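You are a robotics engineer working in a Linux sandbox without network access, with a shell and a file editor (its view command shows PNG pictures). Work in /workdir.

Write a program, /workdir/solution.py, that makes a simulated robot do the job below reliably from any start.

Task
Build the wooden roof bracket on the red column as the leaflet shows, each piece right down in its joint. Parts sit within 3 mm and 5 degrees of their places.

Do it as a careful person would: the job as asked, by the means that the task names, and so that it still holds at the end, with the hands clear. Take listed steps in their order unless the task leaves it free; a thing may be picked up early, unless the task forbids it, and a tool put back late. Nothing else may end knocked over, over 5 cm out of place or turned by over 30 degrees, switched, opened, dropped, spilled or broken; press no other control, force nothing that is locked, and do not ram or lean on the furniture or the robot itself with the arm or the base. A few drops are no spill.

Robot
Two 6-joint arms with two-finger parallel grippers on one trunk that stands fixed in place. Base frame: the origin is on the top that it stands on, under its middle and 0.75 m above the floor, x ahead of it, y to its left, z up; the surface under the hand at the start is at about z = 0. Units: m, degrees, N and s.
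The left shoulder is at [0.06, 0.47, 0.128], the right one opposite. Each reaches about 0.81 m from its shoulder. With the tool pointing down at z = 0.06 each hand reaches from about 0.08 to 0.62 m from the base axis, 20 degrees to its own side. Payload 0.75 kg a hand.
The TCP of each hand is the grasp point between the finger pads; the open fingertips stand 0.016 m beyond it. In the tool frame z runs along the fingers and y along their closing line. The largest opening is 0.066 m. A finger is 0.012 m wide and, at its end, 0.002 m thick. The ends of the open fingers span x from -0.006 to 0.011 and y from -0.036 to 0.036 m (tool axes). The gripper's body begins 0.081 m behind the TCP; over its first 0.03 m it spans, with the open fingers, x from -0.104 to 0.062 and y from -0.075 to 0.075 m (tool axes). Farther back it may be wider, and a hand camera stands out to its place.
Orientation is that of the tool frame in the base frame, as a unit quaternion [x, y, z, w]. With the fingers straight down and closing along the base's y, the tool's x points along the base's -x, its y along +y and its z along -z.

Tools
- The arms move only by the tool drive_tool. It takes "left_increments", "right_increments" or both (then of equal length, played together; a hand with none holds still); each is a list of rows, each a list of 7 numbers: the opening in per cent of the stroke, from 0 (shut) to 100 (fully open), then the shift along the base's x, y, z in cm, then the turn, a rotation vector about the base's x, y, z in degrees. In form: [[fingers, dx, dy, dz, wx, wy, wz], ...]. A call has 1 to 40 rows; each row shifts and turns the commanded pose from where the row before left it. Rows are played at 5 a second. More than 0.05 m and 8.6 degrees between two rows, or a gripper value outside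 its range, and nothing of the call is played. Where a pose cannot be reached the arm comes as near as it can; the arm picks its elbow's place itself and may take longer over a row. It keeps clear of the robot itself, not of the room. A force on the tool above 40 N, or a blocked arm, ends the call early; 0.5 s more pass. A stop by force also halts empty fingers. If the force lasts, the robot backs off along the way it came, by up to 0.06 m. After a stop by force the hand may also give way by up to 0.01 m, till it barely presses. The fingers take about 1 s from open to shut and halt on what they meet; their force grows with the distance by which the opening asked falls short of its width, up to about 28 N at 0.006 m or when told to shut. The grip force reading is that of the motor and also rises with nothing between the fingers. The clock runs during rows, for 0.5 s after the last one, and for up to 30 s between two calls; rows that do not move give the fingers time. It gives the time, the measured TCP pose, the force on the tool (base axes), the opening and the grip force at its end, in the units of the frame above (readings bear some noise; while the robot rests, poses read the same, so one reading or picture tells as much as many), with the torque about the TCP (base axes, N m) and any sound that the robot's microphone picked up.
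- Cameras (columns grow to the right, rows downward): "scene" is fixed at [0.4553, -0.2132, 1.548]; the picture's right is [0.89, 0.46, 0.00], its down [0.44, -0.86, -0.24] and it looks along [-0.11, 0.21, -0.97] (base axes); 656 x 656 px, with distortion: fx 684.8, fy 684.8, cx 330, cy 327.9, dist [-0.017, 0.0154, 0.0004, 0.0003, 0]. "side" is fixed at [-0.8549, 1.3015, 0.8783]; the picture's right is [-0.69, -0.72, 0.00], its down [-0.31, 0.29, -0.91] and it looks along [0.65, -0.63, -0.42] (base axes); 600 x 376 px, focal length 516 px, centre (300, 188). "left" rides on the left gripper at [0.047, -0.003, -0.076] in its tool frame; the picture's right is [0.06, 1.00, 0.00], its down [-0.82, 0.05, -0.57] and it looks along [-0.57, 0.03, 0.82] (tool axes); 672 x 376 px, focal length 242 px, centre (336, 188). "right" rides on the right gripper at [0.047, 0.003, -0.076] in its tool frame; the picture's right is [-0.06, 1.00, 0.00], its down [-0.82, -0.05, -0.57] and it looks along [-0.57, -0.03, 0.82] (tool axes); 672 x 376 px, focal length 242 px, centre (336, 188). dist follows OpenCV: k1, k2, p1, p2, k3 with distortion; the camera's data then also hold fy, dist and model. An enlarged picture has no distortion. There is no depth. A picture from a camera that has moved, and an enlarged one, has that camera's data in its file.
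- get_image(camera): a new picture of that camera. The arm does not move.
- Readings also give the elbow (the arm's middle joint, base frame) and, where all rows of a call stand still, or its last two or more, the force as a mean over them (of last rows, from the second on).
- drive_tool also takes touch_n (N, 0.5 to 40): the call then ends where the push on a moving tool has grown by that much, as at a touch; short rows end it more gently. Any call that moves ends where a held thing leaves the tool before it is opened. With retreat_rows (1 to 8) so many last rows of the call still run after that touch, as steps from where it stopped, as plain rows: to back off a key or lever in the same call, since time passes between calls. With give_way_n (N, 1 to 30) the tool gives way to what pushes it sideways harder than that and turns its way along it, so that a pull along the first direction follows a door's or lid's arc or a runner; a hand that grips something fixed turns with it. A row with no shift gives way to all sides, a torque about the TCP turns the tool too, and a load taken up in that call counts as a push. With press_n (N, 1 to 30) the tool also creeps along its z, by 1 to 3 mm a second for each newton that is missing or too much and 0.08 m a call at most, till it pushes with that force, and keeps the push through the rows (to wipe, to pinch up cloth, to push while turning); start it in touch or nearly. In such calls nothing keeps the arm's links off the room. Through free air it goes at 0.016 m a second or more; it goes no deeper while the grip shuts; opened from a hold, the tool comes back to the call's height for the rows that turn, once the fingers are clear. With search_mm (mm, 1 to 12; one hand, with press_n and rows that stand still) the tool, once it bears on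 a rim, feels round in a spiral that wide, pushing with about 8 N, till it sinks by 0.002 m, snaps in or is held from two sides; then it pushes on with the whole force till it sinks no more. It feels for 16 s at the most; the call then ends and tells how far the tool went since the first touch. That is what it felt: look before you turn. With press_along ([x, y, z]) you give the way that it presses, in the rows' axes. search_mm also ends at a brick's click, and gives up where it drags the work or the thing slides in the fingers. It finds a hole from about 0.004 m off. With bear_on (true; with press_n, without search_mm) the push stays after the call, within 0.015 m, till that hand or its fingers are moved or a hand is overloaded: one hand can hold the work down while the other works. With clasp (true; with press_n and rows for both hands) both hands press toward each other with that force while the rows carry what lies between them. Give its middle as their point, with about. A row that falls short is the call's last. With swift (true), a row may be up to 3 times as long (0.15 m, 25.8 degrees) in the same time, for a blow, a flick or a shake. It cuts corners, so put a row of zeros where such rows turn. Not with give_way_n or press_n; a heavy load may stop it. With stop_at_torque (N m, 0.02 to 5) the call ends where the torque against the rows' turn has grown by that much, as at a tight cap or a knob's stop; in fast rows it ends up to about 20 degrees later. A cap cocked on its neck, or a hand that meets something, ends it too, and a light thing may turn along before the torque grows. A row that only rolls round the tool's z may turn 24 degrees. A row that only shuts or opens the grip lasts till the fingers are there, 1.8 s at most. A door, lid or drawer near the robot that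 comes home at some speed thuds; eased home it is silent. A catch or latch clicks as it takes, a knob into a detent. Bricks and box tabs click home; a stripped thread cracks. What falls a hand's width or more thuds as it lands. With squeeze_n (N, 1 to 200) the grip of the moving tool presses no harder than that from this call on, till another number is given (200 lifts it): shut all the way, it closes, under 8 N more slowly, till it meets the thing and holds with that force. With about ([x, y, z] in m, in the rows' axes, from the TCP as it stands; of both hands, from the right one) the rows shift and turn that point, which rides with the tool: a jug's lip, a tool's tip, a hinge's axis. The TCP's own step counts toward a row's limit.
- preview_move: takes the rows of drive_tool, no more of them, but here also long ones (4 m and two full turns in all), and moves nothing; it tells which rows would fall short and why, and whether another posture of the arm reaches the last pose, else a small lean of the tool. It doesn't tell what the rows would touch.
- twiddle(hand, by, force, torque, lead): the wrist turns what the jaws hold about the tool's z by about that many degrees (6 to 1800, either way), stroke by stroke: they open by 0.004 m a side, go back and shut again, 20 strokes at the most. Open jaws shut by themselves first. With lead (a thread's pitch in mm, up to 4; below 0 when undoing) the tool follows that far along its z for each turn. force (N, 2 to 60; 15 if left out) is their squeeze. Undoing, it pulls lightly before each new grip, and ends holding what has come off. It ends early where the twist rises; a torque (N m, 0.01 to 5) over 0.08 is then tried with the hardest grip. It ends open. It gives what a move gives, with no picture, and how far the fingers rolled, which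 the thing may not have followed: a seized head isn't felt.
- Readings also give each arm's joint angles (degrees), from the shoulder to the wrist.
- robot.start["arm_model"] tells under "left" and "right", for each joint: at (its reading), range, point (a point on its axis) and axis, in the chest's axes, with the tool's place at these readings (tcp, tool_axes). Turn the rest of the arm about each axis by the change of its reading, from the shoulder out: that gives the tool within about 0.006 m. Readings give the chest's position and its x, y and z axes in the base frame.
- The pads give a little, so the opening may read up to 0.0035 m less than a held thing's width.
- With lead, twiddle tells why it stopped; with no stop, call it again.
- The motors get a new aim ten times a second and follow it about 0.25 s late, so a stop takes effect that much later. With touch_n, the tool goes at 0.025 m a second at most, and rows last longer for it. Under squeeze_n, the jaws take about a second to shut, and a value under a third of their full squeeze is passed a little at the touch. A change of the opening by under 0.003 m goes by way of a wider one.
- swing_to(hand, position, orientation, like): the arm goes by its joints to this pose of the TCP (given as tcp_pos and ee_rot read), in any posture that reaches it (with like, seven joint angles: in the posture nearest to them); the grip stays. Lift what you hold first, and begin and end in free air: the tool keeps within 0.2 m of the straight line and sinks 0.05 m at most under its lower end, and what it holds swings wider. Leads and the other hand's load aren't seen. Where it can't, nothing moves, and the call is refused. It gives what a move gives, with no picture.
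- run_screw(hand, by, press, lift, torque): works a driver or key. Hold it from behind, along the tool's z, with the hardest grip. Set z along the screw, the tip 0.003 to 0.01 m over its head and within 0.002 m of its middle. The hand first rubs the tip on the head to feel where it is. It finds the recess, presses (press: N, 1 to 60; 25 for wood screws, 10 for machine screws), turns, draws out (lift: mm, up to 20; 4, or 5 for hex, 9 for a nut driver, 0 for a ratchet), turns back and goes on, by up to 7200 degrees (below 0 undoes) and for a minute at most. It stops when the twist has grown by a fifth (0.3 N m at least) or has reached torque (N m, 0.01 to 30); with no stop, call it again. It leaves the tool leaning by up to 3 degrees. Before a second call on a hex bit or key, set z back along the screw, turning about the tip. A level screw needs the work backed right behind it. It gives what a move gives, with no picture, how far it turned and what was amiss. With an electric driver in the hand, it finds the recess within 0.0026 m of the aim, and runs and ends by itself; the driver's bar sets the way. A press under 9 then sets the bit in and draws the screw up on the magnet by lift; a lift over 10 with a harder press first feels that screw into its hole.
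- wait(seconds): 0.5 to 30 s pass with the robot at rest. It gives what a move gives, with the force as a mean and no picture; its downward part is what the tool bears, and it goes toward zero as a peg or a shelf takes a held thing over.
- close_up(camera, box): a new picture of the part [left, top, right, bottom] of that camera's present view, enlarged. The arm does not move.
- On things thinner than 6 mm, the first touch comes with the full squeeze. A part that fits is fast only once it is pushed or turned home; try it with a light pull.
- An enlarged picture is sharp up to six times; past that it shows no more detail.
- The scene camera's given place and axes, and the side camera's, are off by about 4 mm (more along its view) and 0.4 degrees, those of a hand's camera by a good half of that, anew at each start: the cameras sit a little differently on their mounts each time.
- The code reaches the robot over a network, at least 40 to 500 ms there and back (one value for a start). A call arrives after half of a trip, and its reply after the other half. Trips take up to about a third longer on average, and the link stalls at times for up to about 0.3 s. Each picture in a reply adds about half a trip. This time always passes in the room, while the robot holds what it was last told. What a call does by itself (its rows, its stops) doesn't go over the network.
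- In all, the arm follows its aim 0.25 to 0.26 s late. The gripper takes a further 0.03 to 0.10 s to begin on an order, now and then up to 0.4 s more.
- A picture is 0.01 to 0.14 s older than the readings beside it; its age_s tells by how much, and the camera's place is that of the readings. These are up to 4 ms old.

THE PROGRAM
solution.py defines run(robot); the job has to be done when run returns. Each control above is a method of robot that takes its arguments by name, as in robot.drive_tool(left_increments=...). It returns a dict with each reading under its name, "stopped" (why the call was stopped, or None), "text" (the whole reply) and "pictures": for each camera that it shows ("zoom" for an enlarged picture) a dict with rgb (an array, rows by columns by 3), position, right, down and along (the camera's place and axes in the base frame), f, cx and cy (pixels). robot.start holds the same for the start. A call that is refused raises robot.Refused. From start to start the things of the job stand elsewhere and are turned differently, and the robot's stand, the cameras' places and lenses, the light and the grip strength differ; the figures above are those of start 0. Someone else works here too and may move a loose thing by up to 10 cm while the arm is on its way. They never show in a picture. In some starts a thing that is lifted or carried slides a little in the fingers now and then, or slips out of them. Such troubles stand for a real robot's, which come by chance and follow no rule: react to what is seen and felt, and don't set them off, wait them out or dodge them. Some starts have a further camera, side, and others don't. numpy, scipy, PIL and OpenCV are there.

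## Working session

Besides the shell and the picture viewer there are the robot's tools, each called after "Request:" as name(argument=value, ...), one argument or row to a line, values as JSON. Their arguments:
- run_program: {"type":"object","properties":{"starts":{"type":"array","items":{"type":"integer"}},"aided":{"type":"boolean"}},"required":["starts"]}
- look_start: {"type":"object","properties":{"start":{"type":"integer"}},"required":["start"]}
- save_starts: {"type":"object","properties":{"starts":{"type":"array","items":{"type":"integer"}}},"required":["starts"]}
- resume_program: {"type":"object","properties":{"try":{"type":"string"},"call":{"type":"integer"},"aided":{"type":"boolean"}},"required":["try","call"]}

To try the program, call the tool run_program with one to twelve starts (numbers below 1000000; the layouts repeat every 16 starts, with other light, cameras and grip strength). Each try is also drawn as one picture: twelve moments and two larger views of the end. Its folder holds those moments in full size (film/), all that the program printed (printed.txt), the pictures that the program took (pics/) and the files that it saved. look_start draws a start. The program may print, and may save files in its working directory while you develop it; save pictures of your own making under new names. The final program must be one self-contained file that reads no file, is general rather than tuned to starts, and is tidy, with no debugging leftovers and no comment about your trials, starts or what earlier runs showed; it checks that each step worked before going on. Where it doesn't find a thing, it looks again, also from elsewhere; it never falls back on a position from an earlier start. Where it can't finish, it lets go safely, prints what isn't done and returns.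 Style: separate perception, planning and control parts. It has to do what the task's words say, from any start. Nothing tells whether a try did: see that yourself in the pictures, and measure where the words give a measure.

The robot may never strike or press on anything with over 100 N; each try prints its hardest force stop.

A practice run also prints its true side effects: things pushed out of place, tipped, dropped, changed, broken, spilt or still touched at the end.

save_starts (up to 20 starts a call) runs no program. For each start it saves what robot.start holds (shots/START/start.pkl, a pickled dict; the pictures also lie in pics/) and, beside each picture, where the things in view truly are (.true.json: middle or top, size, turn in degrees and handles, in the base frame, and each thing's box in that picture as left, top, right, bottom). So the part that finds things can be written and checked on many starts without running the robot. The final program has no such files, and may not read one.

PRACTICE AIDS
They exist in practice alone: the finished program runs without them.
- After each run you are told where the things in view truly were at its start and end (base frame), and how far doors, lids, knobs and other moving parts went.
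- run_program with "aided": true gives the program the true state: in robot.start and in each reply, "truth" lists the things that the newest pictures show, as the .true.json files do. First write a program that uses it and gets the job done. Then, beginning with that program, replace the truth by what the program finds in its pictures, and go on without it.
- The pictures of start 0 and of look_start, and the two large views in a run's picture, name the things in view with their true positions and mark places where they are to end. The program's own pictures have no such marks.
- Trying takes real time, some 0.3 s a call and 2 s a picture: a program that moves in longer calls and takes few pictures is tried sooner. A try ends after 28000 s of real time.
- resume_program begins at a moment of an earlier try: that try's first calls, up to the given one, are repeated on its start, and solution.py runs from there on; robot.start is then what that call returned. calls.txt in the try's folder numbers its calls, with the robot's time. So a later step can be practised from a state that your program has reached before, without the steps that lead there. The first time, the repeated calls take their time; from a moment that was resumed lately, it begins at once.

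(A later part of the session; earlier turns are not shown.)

```bash
cd /workdir; ls; ls src dev runs; wc -l src/*.py; cat solution.py
```

```text
dev
pics
runs
shots
solution.py
src
start0
dev:
__pycache__
base.py
bundle.py
bundle2.py
ctl.py
exp_id.py
exp_id2.py
exp_id3.py
fitfinger.py
fitgeo.py
hooks.py
leaflets.pkl
motion.py
old_drive.py
parts_param.py
plot.py
sheet.py
show.py
sim_arm.py
test_find.py
test_plan.py
tint.py
viz.py

runs:
002_start0
003_start1
004_start0
005_start0
006_start0
007_start0
008_start0
009_start0
010_start0
011_start0
012_start0
014_start0
015_start7
016_start23
016_start24
017_start0
017_start1
017_start10
017_start2
017_start27
017_start28
017_start29
017_start3
017_start4
017_start5
017_start6
017_start9
018_start1
019_start1
020_start1
021_start1
021_start2
021_start5
021_start6
022_start1
023_start1
023_start17
024_start1
025_start1
026_start1

src:
__pycache__
a_geometry.py
b_parts.py
c_model.py
d_tracker.py
e_finder.py
f_eyes.py
g_planner.py
h_drive.py
i_job.py
   229 src/a_geometry.py
   137 src/b_parts.py
   253 src/c_model.py
   285 src/d_tracker.py
   180 src/e_finder.py
   200 src/f_eyes.py
   325 src/g_planner.py
   170 src/h_drive.py
   298 src/i_job.py
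  2077 total
import sys; sys.path.insert(0,'/workdir/dev')
from exp_id3 import run
```

```bash
cd /workdir; cat src/a_geometry.py src/b_parts.py src/c_model.py
```

```text
"""Builds the wooden roof bracket on the red column.

Parts of this file:
  geometry    rigid motions, and solid models of the pieces and of the hand
  perception  finds the pieces in pictures and fits their models to the edges seen there
  planning    chooses arm, grasp, viewpoint and path, clear of everything known
  control     moves the arms, makes up for their friction, and works through the leaflet

Lengths are in metres and angles in radians, unless a name or a comment says otherwise.
"""
import itertools
from collections import Counter
from contextlib import suppress
from dataclasses import dataclass
from functools import cached_property

import cv2
import numpy as np
from scipy.linalg import block_diag
from scipy.spatial import ConvexHull
from scipy.spatial.transform import Rotation

# =============================================================================================
# Geometry
# =============================================================================================

MM = 0.001
DEG = np.pi / 180
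UP = np.array([0.0, 0.0, 1.0])
norm = np.linalg.norm


def rot_x(angle):
    c, s = np.cos(angle), np.sin(angle)
    return np.array([[1, 0, 0], [0, c, -s], [0, s, c]])


def rot_y(angle):
    c, s = np.cos(angle), np.sin(angle)
    return np.array([[c, 0, s], [0, 1, 0], [-s, 0, c]])


def rot_z(angle):
    c, s = np.cos(angle), np.sin(angle)
    return np.array([[c, -s, 0], [s, c, 0], [0, 0, 1]])


def to_matrix(turn):
    return cv2.Rodrigues(np.asarray(turn, float))[0]


def to_turn(matrix):
    return Rotation.from_matrix(matrix).as_rotvec()


def pose(place=(0, 0, 0), axes=None):
    result = np.eye(4)
    result[:3, 3] = place
    if axes is not None:
        result[:3, :3] = axes
    return result


def inverse(frame):
    return pose(-frame[:3, :3].T @ frame[:3, 3], frame[:3, :3].T)


def apply(frame, points):
    return np.asarray(points) @ frame[:3, :3].T + frame[:3, 3]


def shifted(frame, shift):
    return pose(frame[:3, 3] + shift, frame[:3, :3])


def nudged(frame, step):
    """The frame after a shift step[:3] and a turn step[3:], both in its own axes."""
    return frame @ pose(step[:3], to_matrix(step[3:]))


def step_between(first, second):
    """The step for which nudged(first, step) is second."""
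    between = inverse(first) @ second
    return np.r_[between[:3, 3], to_turn(between[:3, :3])]


def yaw_of(frame):
    return np.arctan2(frame[1, 0], frame[0, 0])


def tilt_of(frame):
    return np.arccos(np.clip(frame[2, 2], -1, 1))


def wrap(angle, period=2 * np.pi):
    return (angle + period / 2) % period - period / 2


def unit(vectors):
    return vectors / np.maximum(norm(vectors, axis=-1, keepdims=True), 1e-12)


NEUTRAL, WOOD, GREEN, BLUE, RED, STONE, BLACK = range(7)


class Solid:
    """A union of convex lumps, each of one colour, with points sampled along its edges."""

    def __init__(self, lumps, spacing=0.7 * MM):
        self.lumps = [np.asarray(corners, float) for corners, _ in lumps]
        self.colours = np.array([colour for _, colour in lumps])
        hulls = [ConvexHull(corners) for corners in self.lumps]
        planes = [np.unique(np.round(hull.equations, 7), axis=0) for hull in hulls]
        self.planes = np.tile([0.0, 0.0, 0.0, -1.0], (len(planes), max(map(len, planes)), 1))
        for padded, own in zip(self.planes, planes):
            padded[:len(own)] = own
        self.corners = np.vstack(self.lumps)
        self.low, self.high = self.corners.min(0), self.corners.max(0)
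        self.middle = (self.low + self.high) / 2
        self.radius = norm(self.corners - self.middle, axis=1).max()
        self.spacing = spacing
        if spacing:
            self._sample_edges(hulls)

    def gap(self, points):
        """About how far each point is outside the solid; negative inside."""
        return (self.planes[..., :3] @ points.T + self.planes[..., 3:]).max(1).min(0)

    def cast(self, origin, rays):
        """For each ray: how many of its lengths lie before the solid, and the colour met."""
        rate = self.planes[..., :3] @ rays.T
        height = self.planes @ np.r_[origin, 1]
        crossing = -height[..., None] / np.where(np.abs(rate) < 1e-12, 1e-12, rate)
        enter = np.where(rate <= -1e-12, crossing, 0.0).max(1)
        leave = np.where(rate > -1e-12, crossing, np.inf).min(1)
        depth = np.where(enter < leave, enter, np.inf)
        return depth.min(0), self.colours[depth.argmin(0)]

    @cached_property
    def skin(self):
        """Points all over the surface, the closer together the thinner the lump."""
        points = []
        for corners in self.lumps:
            hull = ConvexHull(corners)
            spacing = np.clip(hull.volume ** (1 / 3) / 3.5, 3.5 * MM, 16 * MM)
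            dense = [corners]
            for triangle in corners[hull.simplices]:
                count = int(2 * norm(triangle - np.roll(triangle, 1, axis=0), axis=1).max() / spacing) + 1
                shares = [(i, j, count - i - j) for i in range(count + 1) for j in range(count + 1 - i)]
                dense.append(np.array(shares) / count @ triangle)
            dense = np.vstack(dense)
            points += [corners, dense[np.unique(np.round(dense / spacing), axis=0, return_index=True)[1]]]
        return np.vstack(points)

    def _sample_edges(self, hulls):
        rows = []
        for hull, colour in zip(hulls, self.colours):
            for facet, neighbours in enumerate(hull.neighbors):
                for corner, other in enumerate(neighbours):
                    faces = hull.equations[[facet, other], :3]
                    if other < facet or faces[0] @ faces[1] > 0.9999:
                        continue
                    start, end = hull.points[np.delete(hull.simplices[facet], corner)]
                    count = max(1, int(norm(end - start) / self.spacing))
                    points = start + np.outer((np.arange(count) + 0.5) / count, end - start)
                    common = np.r_[unit(end - start), faces.ravel(), colour, len(rows)]
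                    rows.append(np.c_[points, np.tile(common, (count, 1)), np.arange(count)])
        rows = np.vstack(rows)
        points, first, second = rows[:, :3], rows[:, 6:9], rows[:, 9:12]
        cosine = np.sum(first * second, axis=1, keepdims=True)
        outside = np.ones(len(rows), bool)
        for this, that in ((first, second), (second, first)):
            over_face = points + 2e-5 * this - 2e-4 * unit(that - cosine * this)
            past_edge = points - 1e-5 * this + 2e-4 * unit(that - cosine * this)
            outside &= (self.gap(over_face) > 0) & (self.gap(past_edge) > 0)
        rows = rows[outside]
        self.points, self.tangents = rows[:, :3], rows[:, 3:6]
        self.faces = rows[:, 6:12].reshape(-1, 2, 3)
        self.edge_colours, self.edge_ids, self.edge_ranks = rows[:, 12:].astype(int).T


class Body:
    """A frame, perhaps carried by another and perhaps with a shape."""

    def __init__(self, local, solid=None, carrier=None):
        self.local, self.solid, self.carrier = local.copy(), solid, carrier

    @property
    def world(self):
        return self.local if self.carrier is None else self.carrier.world @ self.local

    @property
    def middle(self):
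        return apply(self.world, self.solid.middle)

    def chain(self):
        return [self] + (self.carrier.chain() if self.carrier else [])

    def hand_to(self, carrier):
        """Changes the carrier and keeps the pose."""
        self.local = self.world if carrier is None else inverse(carrier.world) @ self.world
        self.carrier = carrier


def snapshot(bodies):
    """A function that puts these bodies back to where they are now."""
    kept = {body: body.local.copy() for body in bodies}

    def restore():
        for body, local in kept.items():
            body.local = local.copy()
    return restore


def square(side, z, x=0.0):
    return [(x + i * side / 2, j * side / 2, z) for i in (-1, 1) for j in (-1, 1)]


def ring(radius, z, count=32):
    angles = np.arange(count) * 2 * np.pi / count
    return [(radius * np.cos(angle), radius * np.sin(angle), z) for angle in angles]


def box(xs, ys, zs):
    return list(itertools.product(xs, ys, zs))


def solid_from_mm(lumps, **options):
    return Solid([(np.array(corners) * MM, colour) for corners, colour in lumps], **options)
from a_geometry import *

# ---------------------------------------------------------------------------------------------
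# The pieces, in millimetres: origin in the middle of the underside, x along the slot or the bar
# ---------------------------------------------------------------------------------------------

HALF_SLOT, CHAMFER = 8.4, 1.35


def peg(side, low, high, x=0.0):
    return square(side, low, x) + square(side, high - 1.25, x) + square(side - 2.5, high, x), WOOD


def small_block():
    lumps = [(square(21, 0) + square(28, 8) + square(28, 12), WOOD)]
    for y in (-1, 1):
        lumps.append((box((-14, 14), (y * HALF_SLOT, y * 14), (12, 20 - CHAMFER))
                      + box((-14, 14), (y * (HALF_SLOT + CHAMFER), y * 14), [20]), WOOD))
    return solid_from_mm(lumps)


def large_block():
    lumps = [(square(42, 0) + square(56, 14) + square(56, 21), WOOD)]
    wide, narrow = np.array([HALF_SLOT, 28]), np.array([HALF_SLOT + CHAMFER, 28])
    for x, y in itertools.product((-1, 1), repeat=2):
        lumps.append((box(x * wide, y * wide, (21, 33 - CHAMFER)) + box(x * narrow, y * narrow, [33]), WOOD))
    return solid_from_mm(lumps)


def bar(colour, half, pegs):
    """A green bar is notched from above, a blue one from below."""
    if pegs:
        profile = [(half - 26, 0), (half - 15, 2), (half - 6, 6.5), (half, 13), (half, 22)]
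    else:
        profile = [(half - 12, 0), (half, 9), (half, 14), (half - 8, 22)]
    if colour == GREEN:
        profile += [(HALF_SLOT, 0), (HALF_SLOT, 22 - CHAMFER), (HALF_SLOT + CHAMFER, 22)]
    else:
        profile += [(HALF_SLOT + CHAMFER, 0), (HALF_SLOT, CHAMFER), (HALF_SLOT, 22)]
    sides = (-7.95, 7.95)
    lumps = [([(end * x, y, z) for x, z in profile for y in sides], colour) for end in (-1, 1)]
    lumps.append((box((-HALF_SLOT, HALF_SLOT), sides, (0, 11) if colour == GREEN else (11, 22)), colour))
    return solid_from_mm(lumps + [peg(8, 22, 28, end * (half - 11)) for end in (-1, 1) if pegs])


def column():
    return solid_from_mm([(square(128.6, 0) + square(128.6, 19.3), STONE),
                          (ring(35.3, 19.3) + ring(35.3, 26) + ring(24, 31.7), STONE),
                          (ring(22, 32) + ring(22, 79.2) + ring(19.45, 85), RED), peg(16, 85, 94)])


@dataclass(eq=False)
class Kind:
    name: str
    solid: Solid
    colour: int
    symmetry: int        # in how many turns about its z it looks the same
    toppled: tuple = ()  # the turns that lay it on its other faces
    grips: tuple = ()    # where the pads may go: x and z (mm), the hand's heading (degrees), and a cost

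    @property
    def width(self):
        return 2 * self.solid.high[1]

    @property
    def is_bar(self):
        return self.solid.high[0] > 2 * self.width

    def alike(self, frame):
        """The poses in which it looks as it does in this one."""
        return [frame @ pose(axes=rot_z(2 * np.pi * turn / self.symmetry)) for turn in range(self.symmetry)]

    def rests(self, toppled):
        """Its poses on a surface at z = 0, with its middle over the origin."""
        turns = (np.eye(3),) + (self.toppled if toppled else ())
        return [pose(np.r_[-(turn @ self.solid.middle)[:2], -(self.solid.corners @ turn[2]).min()], turn)
                for turn in turns]


class Piece(Body):
    def __init__(self, kind, local):
        super().__init__(local, kind.solid)
        self.kind = kind

    def resting(self):
        """Its pose, made level if it is nearly upright on the table or in a tray."""
        if tilt_of(self.world) > 4 * DEG or self.world[2, 3] > 12 * MM:
            return self.world
        return pose(np.r_[self.world[:2, 3], np.clip(self.world[2, 3], 0, 4 * MM)], rot_z(yaw_of(self.world)))


ROLLED = (rot_x(90 * DEG), rot_x(180 * DEG))
COLUMN = Kind('column', column(), RED, 4)
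LARGE = Kind('large block', large_block(), WOOD, 4, ROLLED + (rot_x(63.4 * DEG),), [(0, 16, 0, 0.0)])
SMALL = Kind('small block', small_block(), WOOD, 2, ROLLED + (rot_x(66.4 * DEG), rot_y(90 * DEG), rot_y(66.4 * DEG)),
             [(0, 13.5, 0, 0.0), (0, 11.5, 90, 1.5)])
BARS = [[Kind(name.format(word), bar(colour, half, pegs), colour, 2, ROLLED,
              [(end * x, 12, 0, x / 120 + 0.4 * (end > 0)) for x in spots for end in (-1, 1)])
         for word, colour in (('green', GREEN), ('blue', BLUE))]
        for name, half, pegs, spots in (('short {} arm', 62, True, (43,)), ('long {} arm', 100, True, (23, 80)),
                                        ('{} beam', 122, False, (28, 55)))]

# The leaflet is an A3 sheet that leans back; its origin is in the middle of its lower edge.
SHEET = np.array([(0, 210, 0), (0, -210, 0), (148, -210, 257), (148, 210, 257)]) * MM
LEAFLET = Solid([(np.vstack([SHEET, SHEET[:2] + [185 * MM, 0, 0]]), NEUTRAL)], spacing=None)


# ---------------------------------------------------------------------------------------------
# The robot, in millimetres; the hand in the tool's axes, a finger with its origin on its pad
# ---------------------------------------------------------------------------------------------

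def finger_tip(side):
    return box((-1.3, 8.6), (0, side * 1.7), [15.2]) + box((-11.8, 14.6), (side * 2.8, side * 15), [-14.8])


def finger(side):
    root = box((-11.8, 14.6), (0, side * 15), [-14.8]) + box((-23, 28), (0, side * 22), (-40, -54))
    return [(finger_tip(side), BLACK), (root, BLACK), (box((-19, 21), (0, side * 22), (-54, -80)), BLACK)]


def hulk(*lumps):
    """A solid that is only to be kept clear of."""
    return solid_from_mm([(corners, BLACK) for corners in lumps], spacing=None)


STROKE = 66 * MM
PAD = np.array([3, 0, 8]) * MM  # the point between the pads that bears on a piece
FINGERS = {side: solid_from_mm(finger(side), spacing=None) for side in (-1, 1)}
PALM = hulk(box((-28, 28), (-75, 75), (-79, -108)), box((20, 63), (-13, 13), (-70, -100)),
            box((-107, -92), (-25, 25), (-98, -128)) + box((-74, -25), (-25, 25), (-112, -146)),
            box((-38, 38), (-36, 36), (-108, -245)))
LINK = hulk(box((-35, 35), (-40, 40), (-30, 310)))
ARM_BASE = hulk(ring(105, 0, 8) + ring(105, 25, 8), ring(72, 0, 8) + ring(72, 150, 8))
POLE = hulk(ring(45, 0, 8) + ring(36, 70, 8), ring(20, 50, 8) + [(x - 160, y, z) for x, y, z in ring(20, 610, 8)])
# What lies beyond the work area is not known, so the hands stay above it.
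OUTSKIRTS = hulk(box((-300, 800), (-1300, -620), (0, 150)), box((-300, 800), (850, 1300), (0, 150)),
                 box((430, 800), (-1300, -580), (0, 280)), box((760, 900), (-1300, 1300), (0, 900)))
from b_parts import *

# =============================================================================================
# Model: what is known of the arms and of the work
# =============================================================================================

SIDES = ('left', 'right')
WAIST, SHOULDER = 0, 1
MIRRORED = (True, False, False, True, False, True)  # the joints that the left arm counts the other way round

# Maps of the table have one cell for each point of AREA.
AREA_LOW, AREA_HIGH = np.array([-0.06, -0.62]), np.array([0.74, 0.82])
CELL = 2 * MM
AREA = np.stack(np.meshgrid(*(np.arange(a, b, CELL) for a, b in zip(AREA_LOW, AREA_HIGH)), indexing='ij'), axis=-1)


def to_cells(points):
    return (np.asarray(points)[..., :2] - AREA_LOW) / CELL


def tool_pose(place, heading, lean=0.0):
    """The fingers point down, leaning towards the heading, with the camera behind them."""
    return pose(place, rot_z(heading) @ rot_y(np.pi - lean))


class Kinematics:
    """Six joints: waist, shoulder, elbow, forearm roll, wrist pitch and wrist roll."""

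    def __init__(self, start, side):
        model = start['arm_model'][side]
        shoulder, elbow, wrist = np.array(model['point'])[[1, 3, 5]]
        self.shoulder = shoulder + start['chest position']
        self.lengths = norm([elbow - shoulder, wrist - elbow, model['tcp'] - wrist], axis=1)
        outward = np.cross(model['axis'][1], UP)
        self.crank = np.arctan2((elbow - shoulder) @ outward, (elbow - shoulder) @ UP) - model['at'][1] * DEG
        self.limits = np.delete(model['range'], 2, axis=0) * DEG + [5 * DEG, -5 * DEG]
        self.limits[2, 0] = self.crank + 15 * DEG
        self.limits[4, 0] = 12 * DEG

    def frames(self, joints):
        """The frames of upper arm, forearm and tool, each with z along it."""
        waist = rot_z(joints[0])
        upper = pose(self.shoulder, waist @ rot_y(joints[1] + self.crank))
        fore = pose(self.shoulder + upper[:3, 2] * self.lengths[0], waist @ rot_y(joints[1] + joints[2]))
        axes = fore[:3, :3] @ rot_z(joints[3]) @ rot_y(joints[4]) @ rot_z(joints[5])
        return upper, fore, pose(fore[:3, 3] + fore[:3, 2] * self.lengths[1] + axes[:, 2] * self.lengths[2], axes)

    def tool(self, joints):
        return self.frames(joints)[2]

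    def joints(self, tool):
        """The joint angles that come nearest to this pose of the tool."""
        upper, fore, hand = self.lengths
        wrist = tool[:3, 3] - tool[:3, 2] * hand - self.shoulder
        span = np.clip(norm(wrist), 0.05, upper + fore - 1e-6)
        waist, line = np.arctan2(wrist[1], wrist[0]), np.arctan2(norm(wrist[:2]), wrist[2])
        first = line - np.arccos((upper ** 2 + span ** 2 - fore ** 2) / (2 * upper * span))
        second = line + np.arccos((fore ** 2 + span ** 2 - upper ** 2) / (2 * fore * span))
        rest = (rot_z(waist) @ rot_y(second)).T @ tool[:3, :3]
        return np.array([waist, first - self.crank, second - first + self.crank, np.arctan2(rest[1, 2], rest[0, 2]),
                         np.arccos(np.clip(rest[2, 2], -1, 1)), np.arctan2(rest[2, 1], -rest[2, 0])])

    def leeway(self, joints):
        """How far the joints are from their limits; negative if the pose is out of reach."""
        return min((joints - self.limits[:, 0]).min(), (self.limits[:, 1] - joints).min())

    def jacobian(self, joints, point):
        """Shift of a point on the tool, and the tool's turn, for each joint (base axes)."""
        upper, fore, tool = self.frames(joints)
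        wrist = tool[:3, 3] - tool[:3, 2] * self.lengths[2]
        axes = np.array([UP, upper[:3, 1], upper[:3, 1], fore[:3, 2],
                         fore[:3, :3] @ rot_z(joints[3])[:, 1], tool[:3, 2]])
        pivots = np.array([self.shoulder, self.shoulder, fore[:3, 3], wrist, wrist, wrist])
        return np.c_[np.cross(axes, point - pivots), axes].T


def camera_pose(data):
    axes = np.column_stack([data['right'], data['down'], data['along']])
    return pose(data['position'], Rotation.from_matrix(axes).as_matrix())


class Hand:
    """One arm. Its tool truly is off the readings by a drift and a twist, which the looks find."""

    def __init__(self, start, side):
        self.side, self.kinematics = side, Kinematics(start, side)
        self.outward = 1 if side == 'left' else -1
        self.drift, self.twist, self.sightings = np.zeros(3), np.zeros(3), []
        self.tool = Body(np.eye(4))
        self.fingers = {sign: Body(np.eye(4), solid, self.tool) for sign, solid in FINGERS.items()}
        self.palm = Body(np.eye(4), PALM, self.tool)
        self.links = [Body(np.eye(4), LINK), Body(np.eye(4), LINK)]
        self.base = Body(pose(self.kinematics.shoulder * [1, 1, 0]), ARM_BASE)
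        self.held = None
        self.failures = []  # postures in which something did not work
        self.read(start)
        axes = Rotation.from_matrix(np.transpose(start['arm_model'][side]['tool_axes'])).as_matrix()
        self.mount = inverse(pose(self.reading[:3, 3], axes)) @ camera_pose(start['pictures'][side])
        self.camera = Body(self.mount, carrier=self.tool)

    @property
    def bodies(self):
        return [*self.fingers.values(), self.palm, *self.links]

    def read(self, reply):
        self.opening = reply[self.side + '_grip_width']
        self.angles = np.delete(reply[self.side + '_joint angles'], 2) * DEG * np.where(MIRRORED, -self.outward, 1)
        for sign, body in self.fingers.items():
            body.local = pose((0, sign * self.opening / 2, 0))
        self.stand_at(pose(reply[self.side + '_tcp_pos'], Rotation.from_quat(reply[self.side + '_ee_rot']).as_matrix()))

    def stand_at(self, reading):
        self.reading, self.joints = reading, self.kinematics.joints(reading)
        self.tool.local = self.corrected(reading)
        self.links[0].local, self.links[1].local, _ = self.kinematics.frames(self.joints)

    def corrected(self, reading):
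        return pose(reading[:3, 3] + self.drift, reading[:3, :3] @ to_matrix(self.twist))

    def tool_at(self, joints):
        return self.corrected(self.kinematics.tool(joints))

    def joints_for(self, tool):
        return self.kinematics.joints(pose(tool[:3, 3] - self.drift, tool[:3, :3] @ to_matrix(-self.twist)))

    def note_sighting(self):
        """Takes drift and twist from the tool's fitted pose."""
        self.drift = self.tool.local[:3, 3] - self.reading[:3, 3]
        self.twist = to_turn(self.reading[:3, :3].T @ self.tool.local[:3, :3])
        if norm(self.drift) < 24 * MM:
            self.sightings = [(joints, error) for joints, error in self.sightings if norm(joints - self.joints) > 0.15]
            self.sightings.append((self.joints, np.r_[self.drift, self.twist]))

    def recall(self, joints):
        """Takes drift and twist from the sightings in postures like this one."""
        postures, errors = map(np.array, zip(*self.sightings or [(joints, np.zeros(6))]))
        weights = 1 / (0.3 + norm((postures - joints) * [2, 2, 2, 1, 1, 0.5], axis=1)) ** 3
        self.drift, self.twist = np.split(np.average(errors, axis=0, weights=weights), 2)
        self.stand_at(self.reading)

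    def take(self, piece):
        """The closing fingers have centred the piece and turned two of its faces flush with them."""
        piece.hand_to(self.tool)
        axes = piece.local[:3, :3]
        across = axes[:, np.abs(axes[1]).argmax()]
        turn = Rotation.align_vectors([[0, np.sign(across[1]), 0]], [across])[0].as_matrix()
        pivot = apply(piece.local, np.clip(apply(inverse(piece.local), PAD), piece.solid.low, piece.solid.high))
        piece.local = pose(pivot, turn) @ pose(-pivot) @ piece.local
        piece.local[1, 3] -= apply(piece.local, piece.solid.middle)[1]
        self.held = piece

    def give_up(self):
        piece, self.held = self.held, None
        piece.hand_to(None)
        return piece


@dataclass(eq=False)
class Seat:
    """The place of one piece in the bracket."""
    kind: Kind
    nominal: np.ndarray          # its pose in the column's frame
    carrier: 'Seat' = None       # the seat that it moves with
    guides: tuple = ()           # the seats whose pieces it has to meet
    gates: tuple = ()            # how high above its place it enters a joint
    play: tuple = (0, 0, 0)      # how far it may stray: along, across and in yaw
    piece: Piece = None

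    @property
    def home(self):
        return inverse(self.carrier.nominal) @ self.nominal


def leaflet_seats():
    """The column's seat, then those of the pieces in the leaflet's order. Green lies along x."""
    column = Seat(COLUMN, np.eye(4))
    large = Seat(LARGE, pose(85 * MM * UP), column, (column,), (9 * MM,), (0.25 * MM, 0.25 * MM, 1.5 * DEG))
    seats, under, carriers = [column, large], (large,), (large, large)
    for tier, kinds in enumerate(BARS):
        level, ears, play = (106 + 34 * tier) * MM, 8 * MM if tier else 12 * MM, (0.8 * MM, 0.35 * MM, 0.5 * DEG)
        green = Seat(kinds[0], pose(level * UP), carriers[0], under, (ears,), play)
        blue = Seat(kinds[1], pose(level * UP, rot_z(90 * DEG)), carriers[1], under + (green,) * len(under),
                    (22 * MM, max(ears, 11 * MM)), play)
        carriers = (green, blue)
        under = tuple(Seat(SMALL, arm.nominal @ pose((end * (arm.kind.solid.high[0] - 11 * MM), 0, 22 * MM)),
                           arm, (arm,), (6 * MM,), (0.25 * MM, 0.25 * MM, 2 * DEG))
                      for arm in carriers for end in (-1, 1) if kinds is not BARS[-1])
        seats += carriers + under
    return seats


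class Site:
    """The hands, the bracket as far as it stands, and the pieces that lie about."""

    def __init__(self, start):
        self.hands = [Hand(start, side) for side in SIDES]
        self.seats = leaflet_seats()
        self.loose = []
        self.leaflet = None
        self.mishaps = 0  # once something has gone wrong, a piece may lie on its side
        self.fixtures = [Body(np.eye(4), POLE)] + [hand.base for hand in self.hands]
        self.rough = np.ones(AREA.shape[:2], np.float32)  # 0 where the table was seen to be bare and even

    @property
    def column(self):
        return self.seats[0].piece

    @property
    def built(self):
        return [seat.piece for seat in self.seats if seat.piece]

    @property
    def held(self):
        return [hand.held for hand in self.hands if hand.held]

    @property
    def empty(self):
        return [seat for seat in self.seats if not seat.piece]

    def seat_for(self, kind):
        """The next seat if it takes this kind, or else the last one that does."""
        return next(seat for seat in self.empty[:1] + self.empty[::-1] if seat.kind is kind)

    def target(self, seat):
        """Where a seat's piece belongs, given where its guides really are."""
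        if not all(guide.piece for guide in seat.guides):
            return self.column.world @ seat.nominal
        marks = np.array(box(*[(-8 * MM, 8 * MM)] * 3))
        ideal = np.vstack([apply(inverse(seat.nominal) @ guide.nominal, marks) for guide in seat.guides])
        real = np.vstack([apply(guide.piece.world, marks) for guide in seat.guides])
        axes = Rotation.align_vectors(real - real.mean(0), ideal - ideal.mean(0))[0].as_matrix()
        return pose(real.mean(0) - axes @ ideal.mean(0), axes)

    def vacate(self, seat):
        """Takes a piece out of the model of the bracket, with all that rests on it, and gives these pieces."""
        pieces = [piece for above in self.seats if above.piece and seat in above.guides for piece in self.vacate(above)]
        if seat.piece:
            seat.piece.hand_to(None)
            pieces.append(seat.piece)
            seat.piece = None
        return pieces

    def other(self, hand):
        return self.hands[1 - self.hands.index(hand)]

    def missing(self):
        """The kinds of the pieces that are still needed and whose places are not known."""
        needed = Counter(seat.kind for seat in self.empty)
        return needed - Counter(piece.kind for piece in self.loose + self.held)

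    def screens(self):
        """What may hide the pieces."""
        return self.fixtures + [body for hand in self.hands for body in hand.bodies]
```

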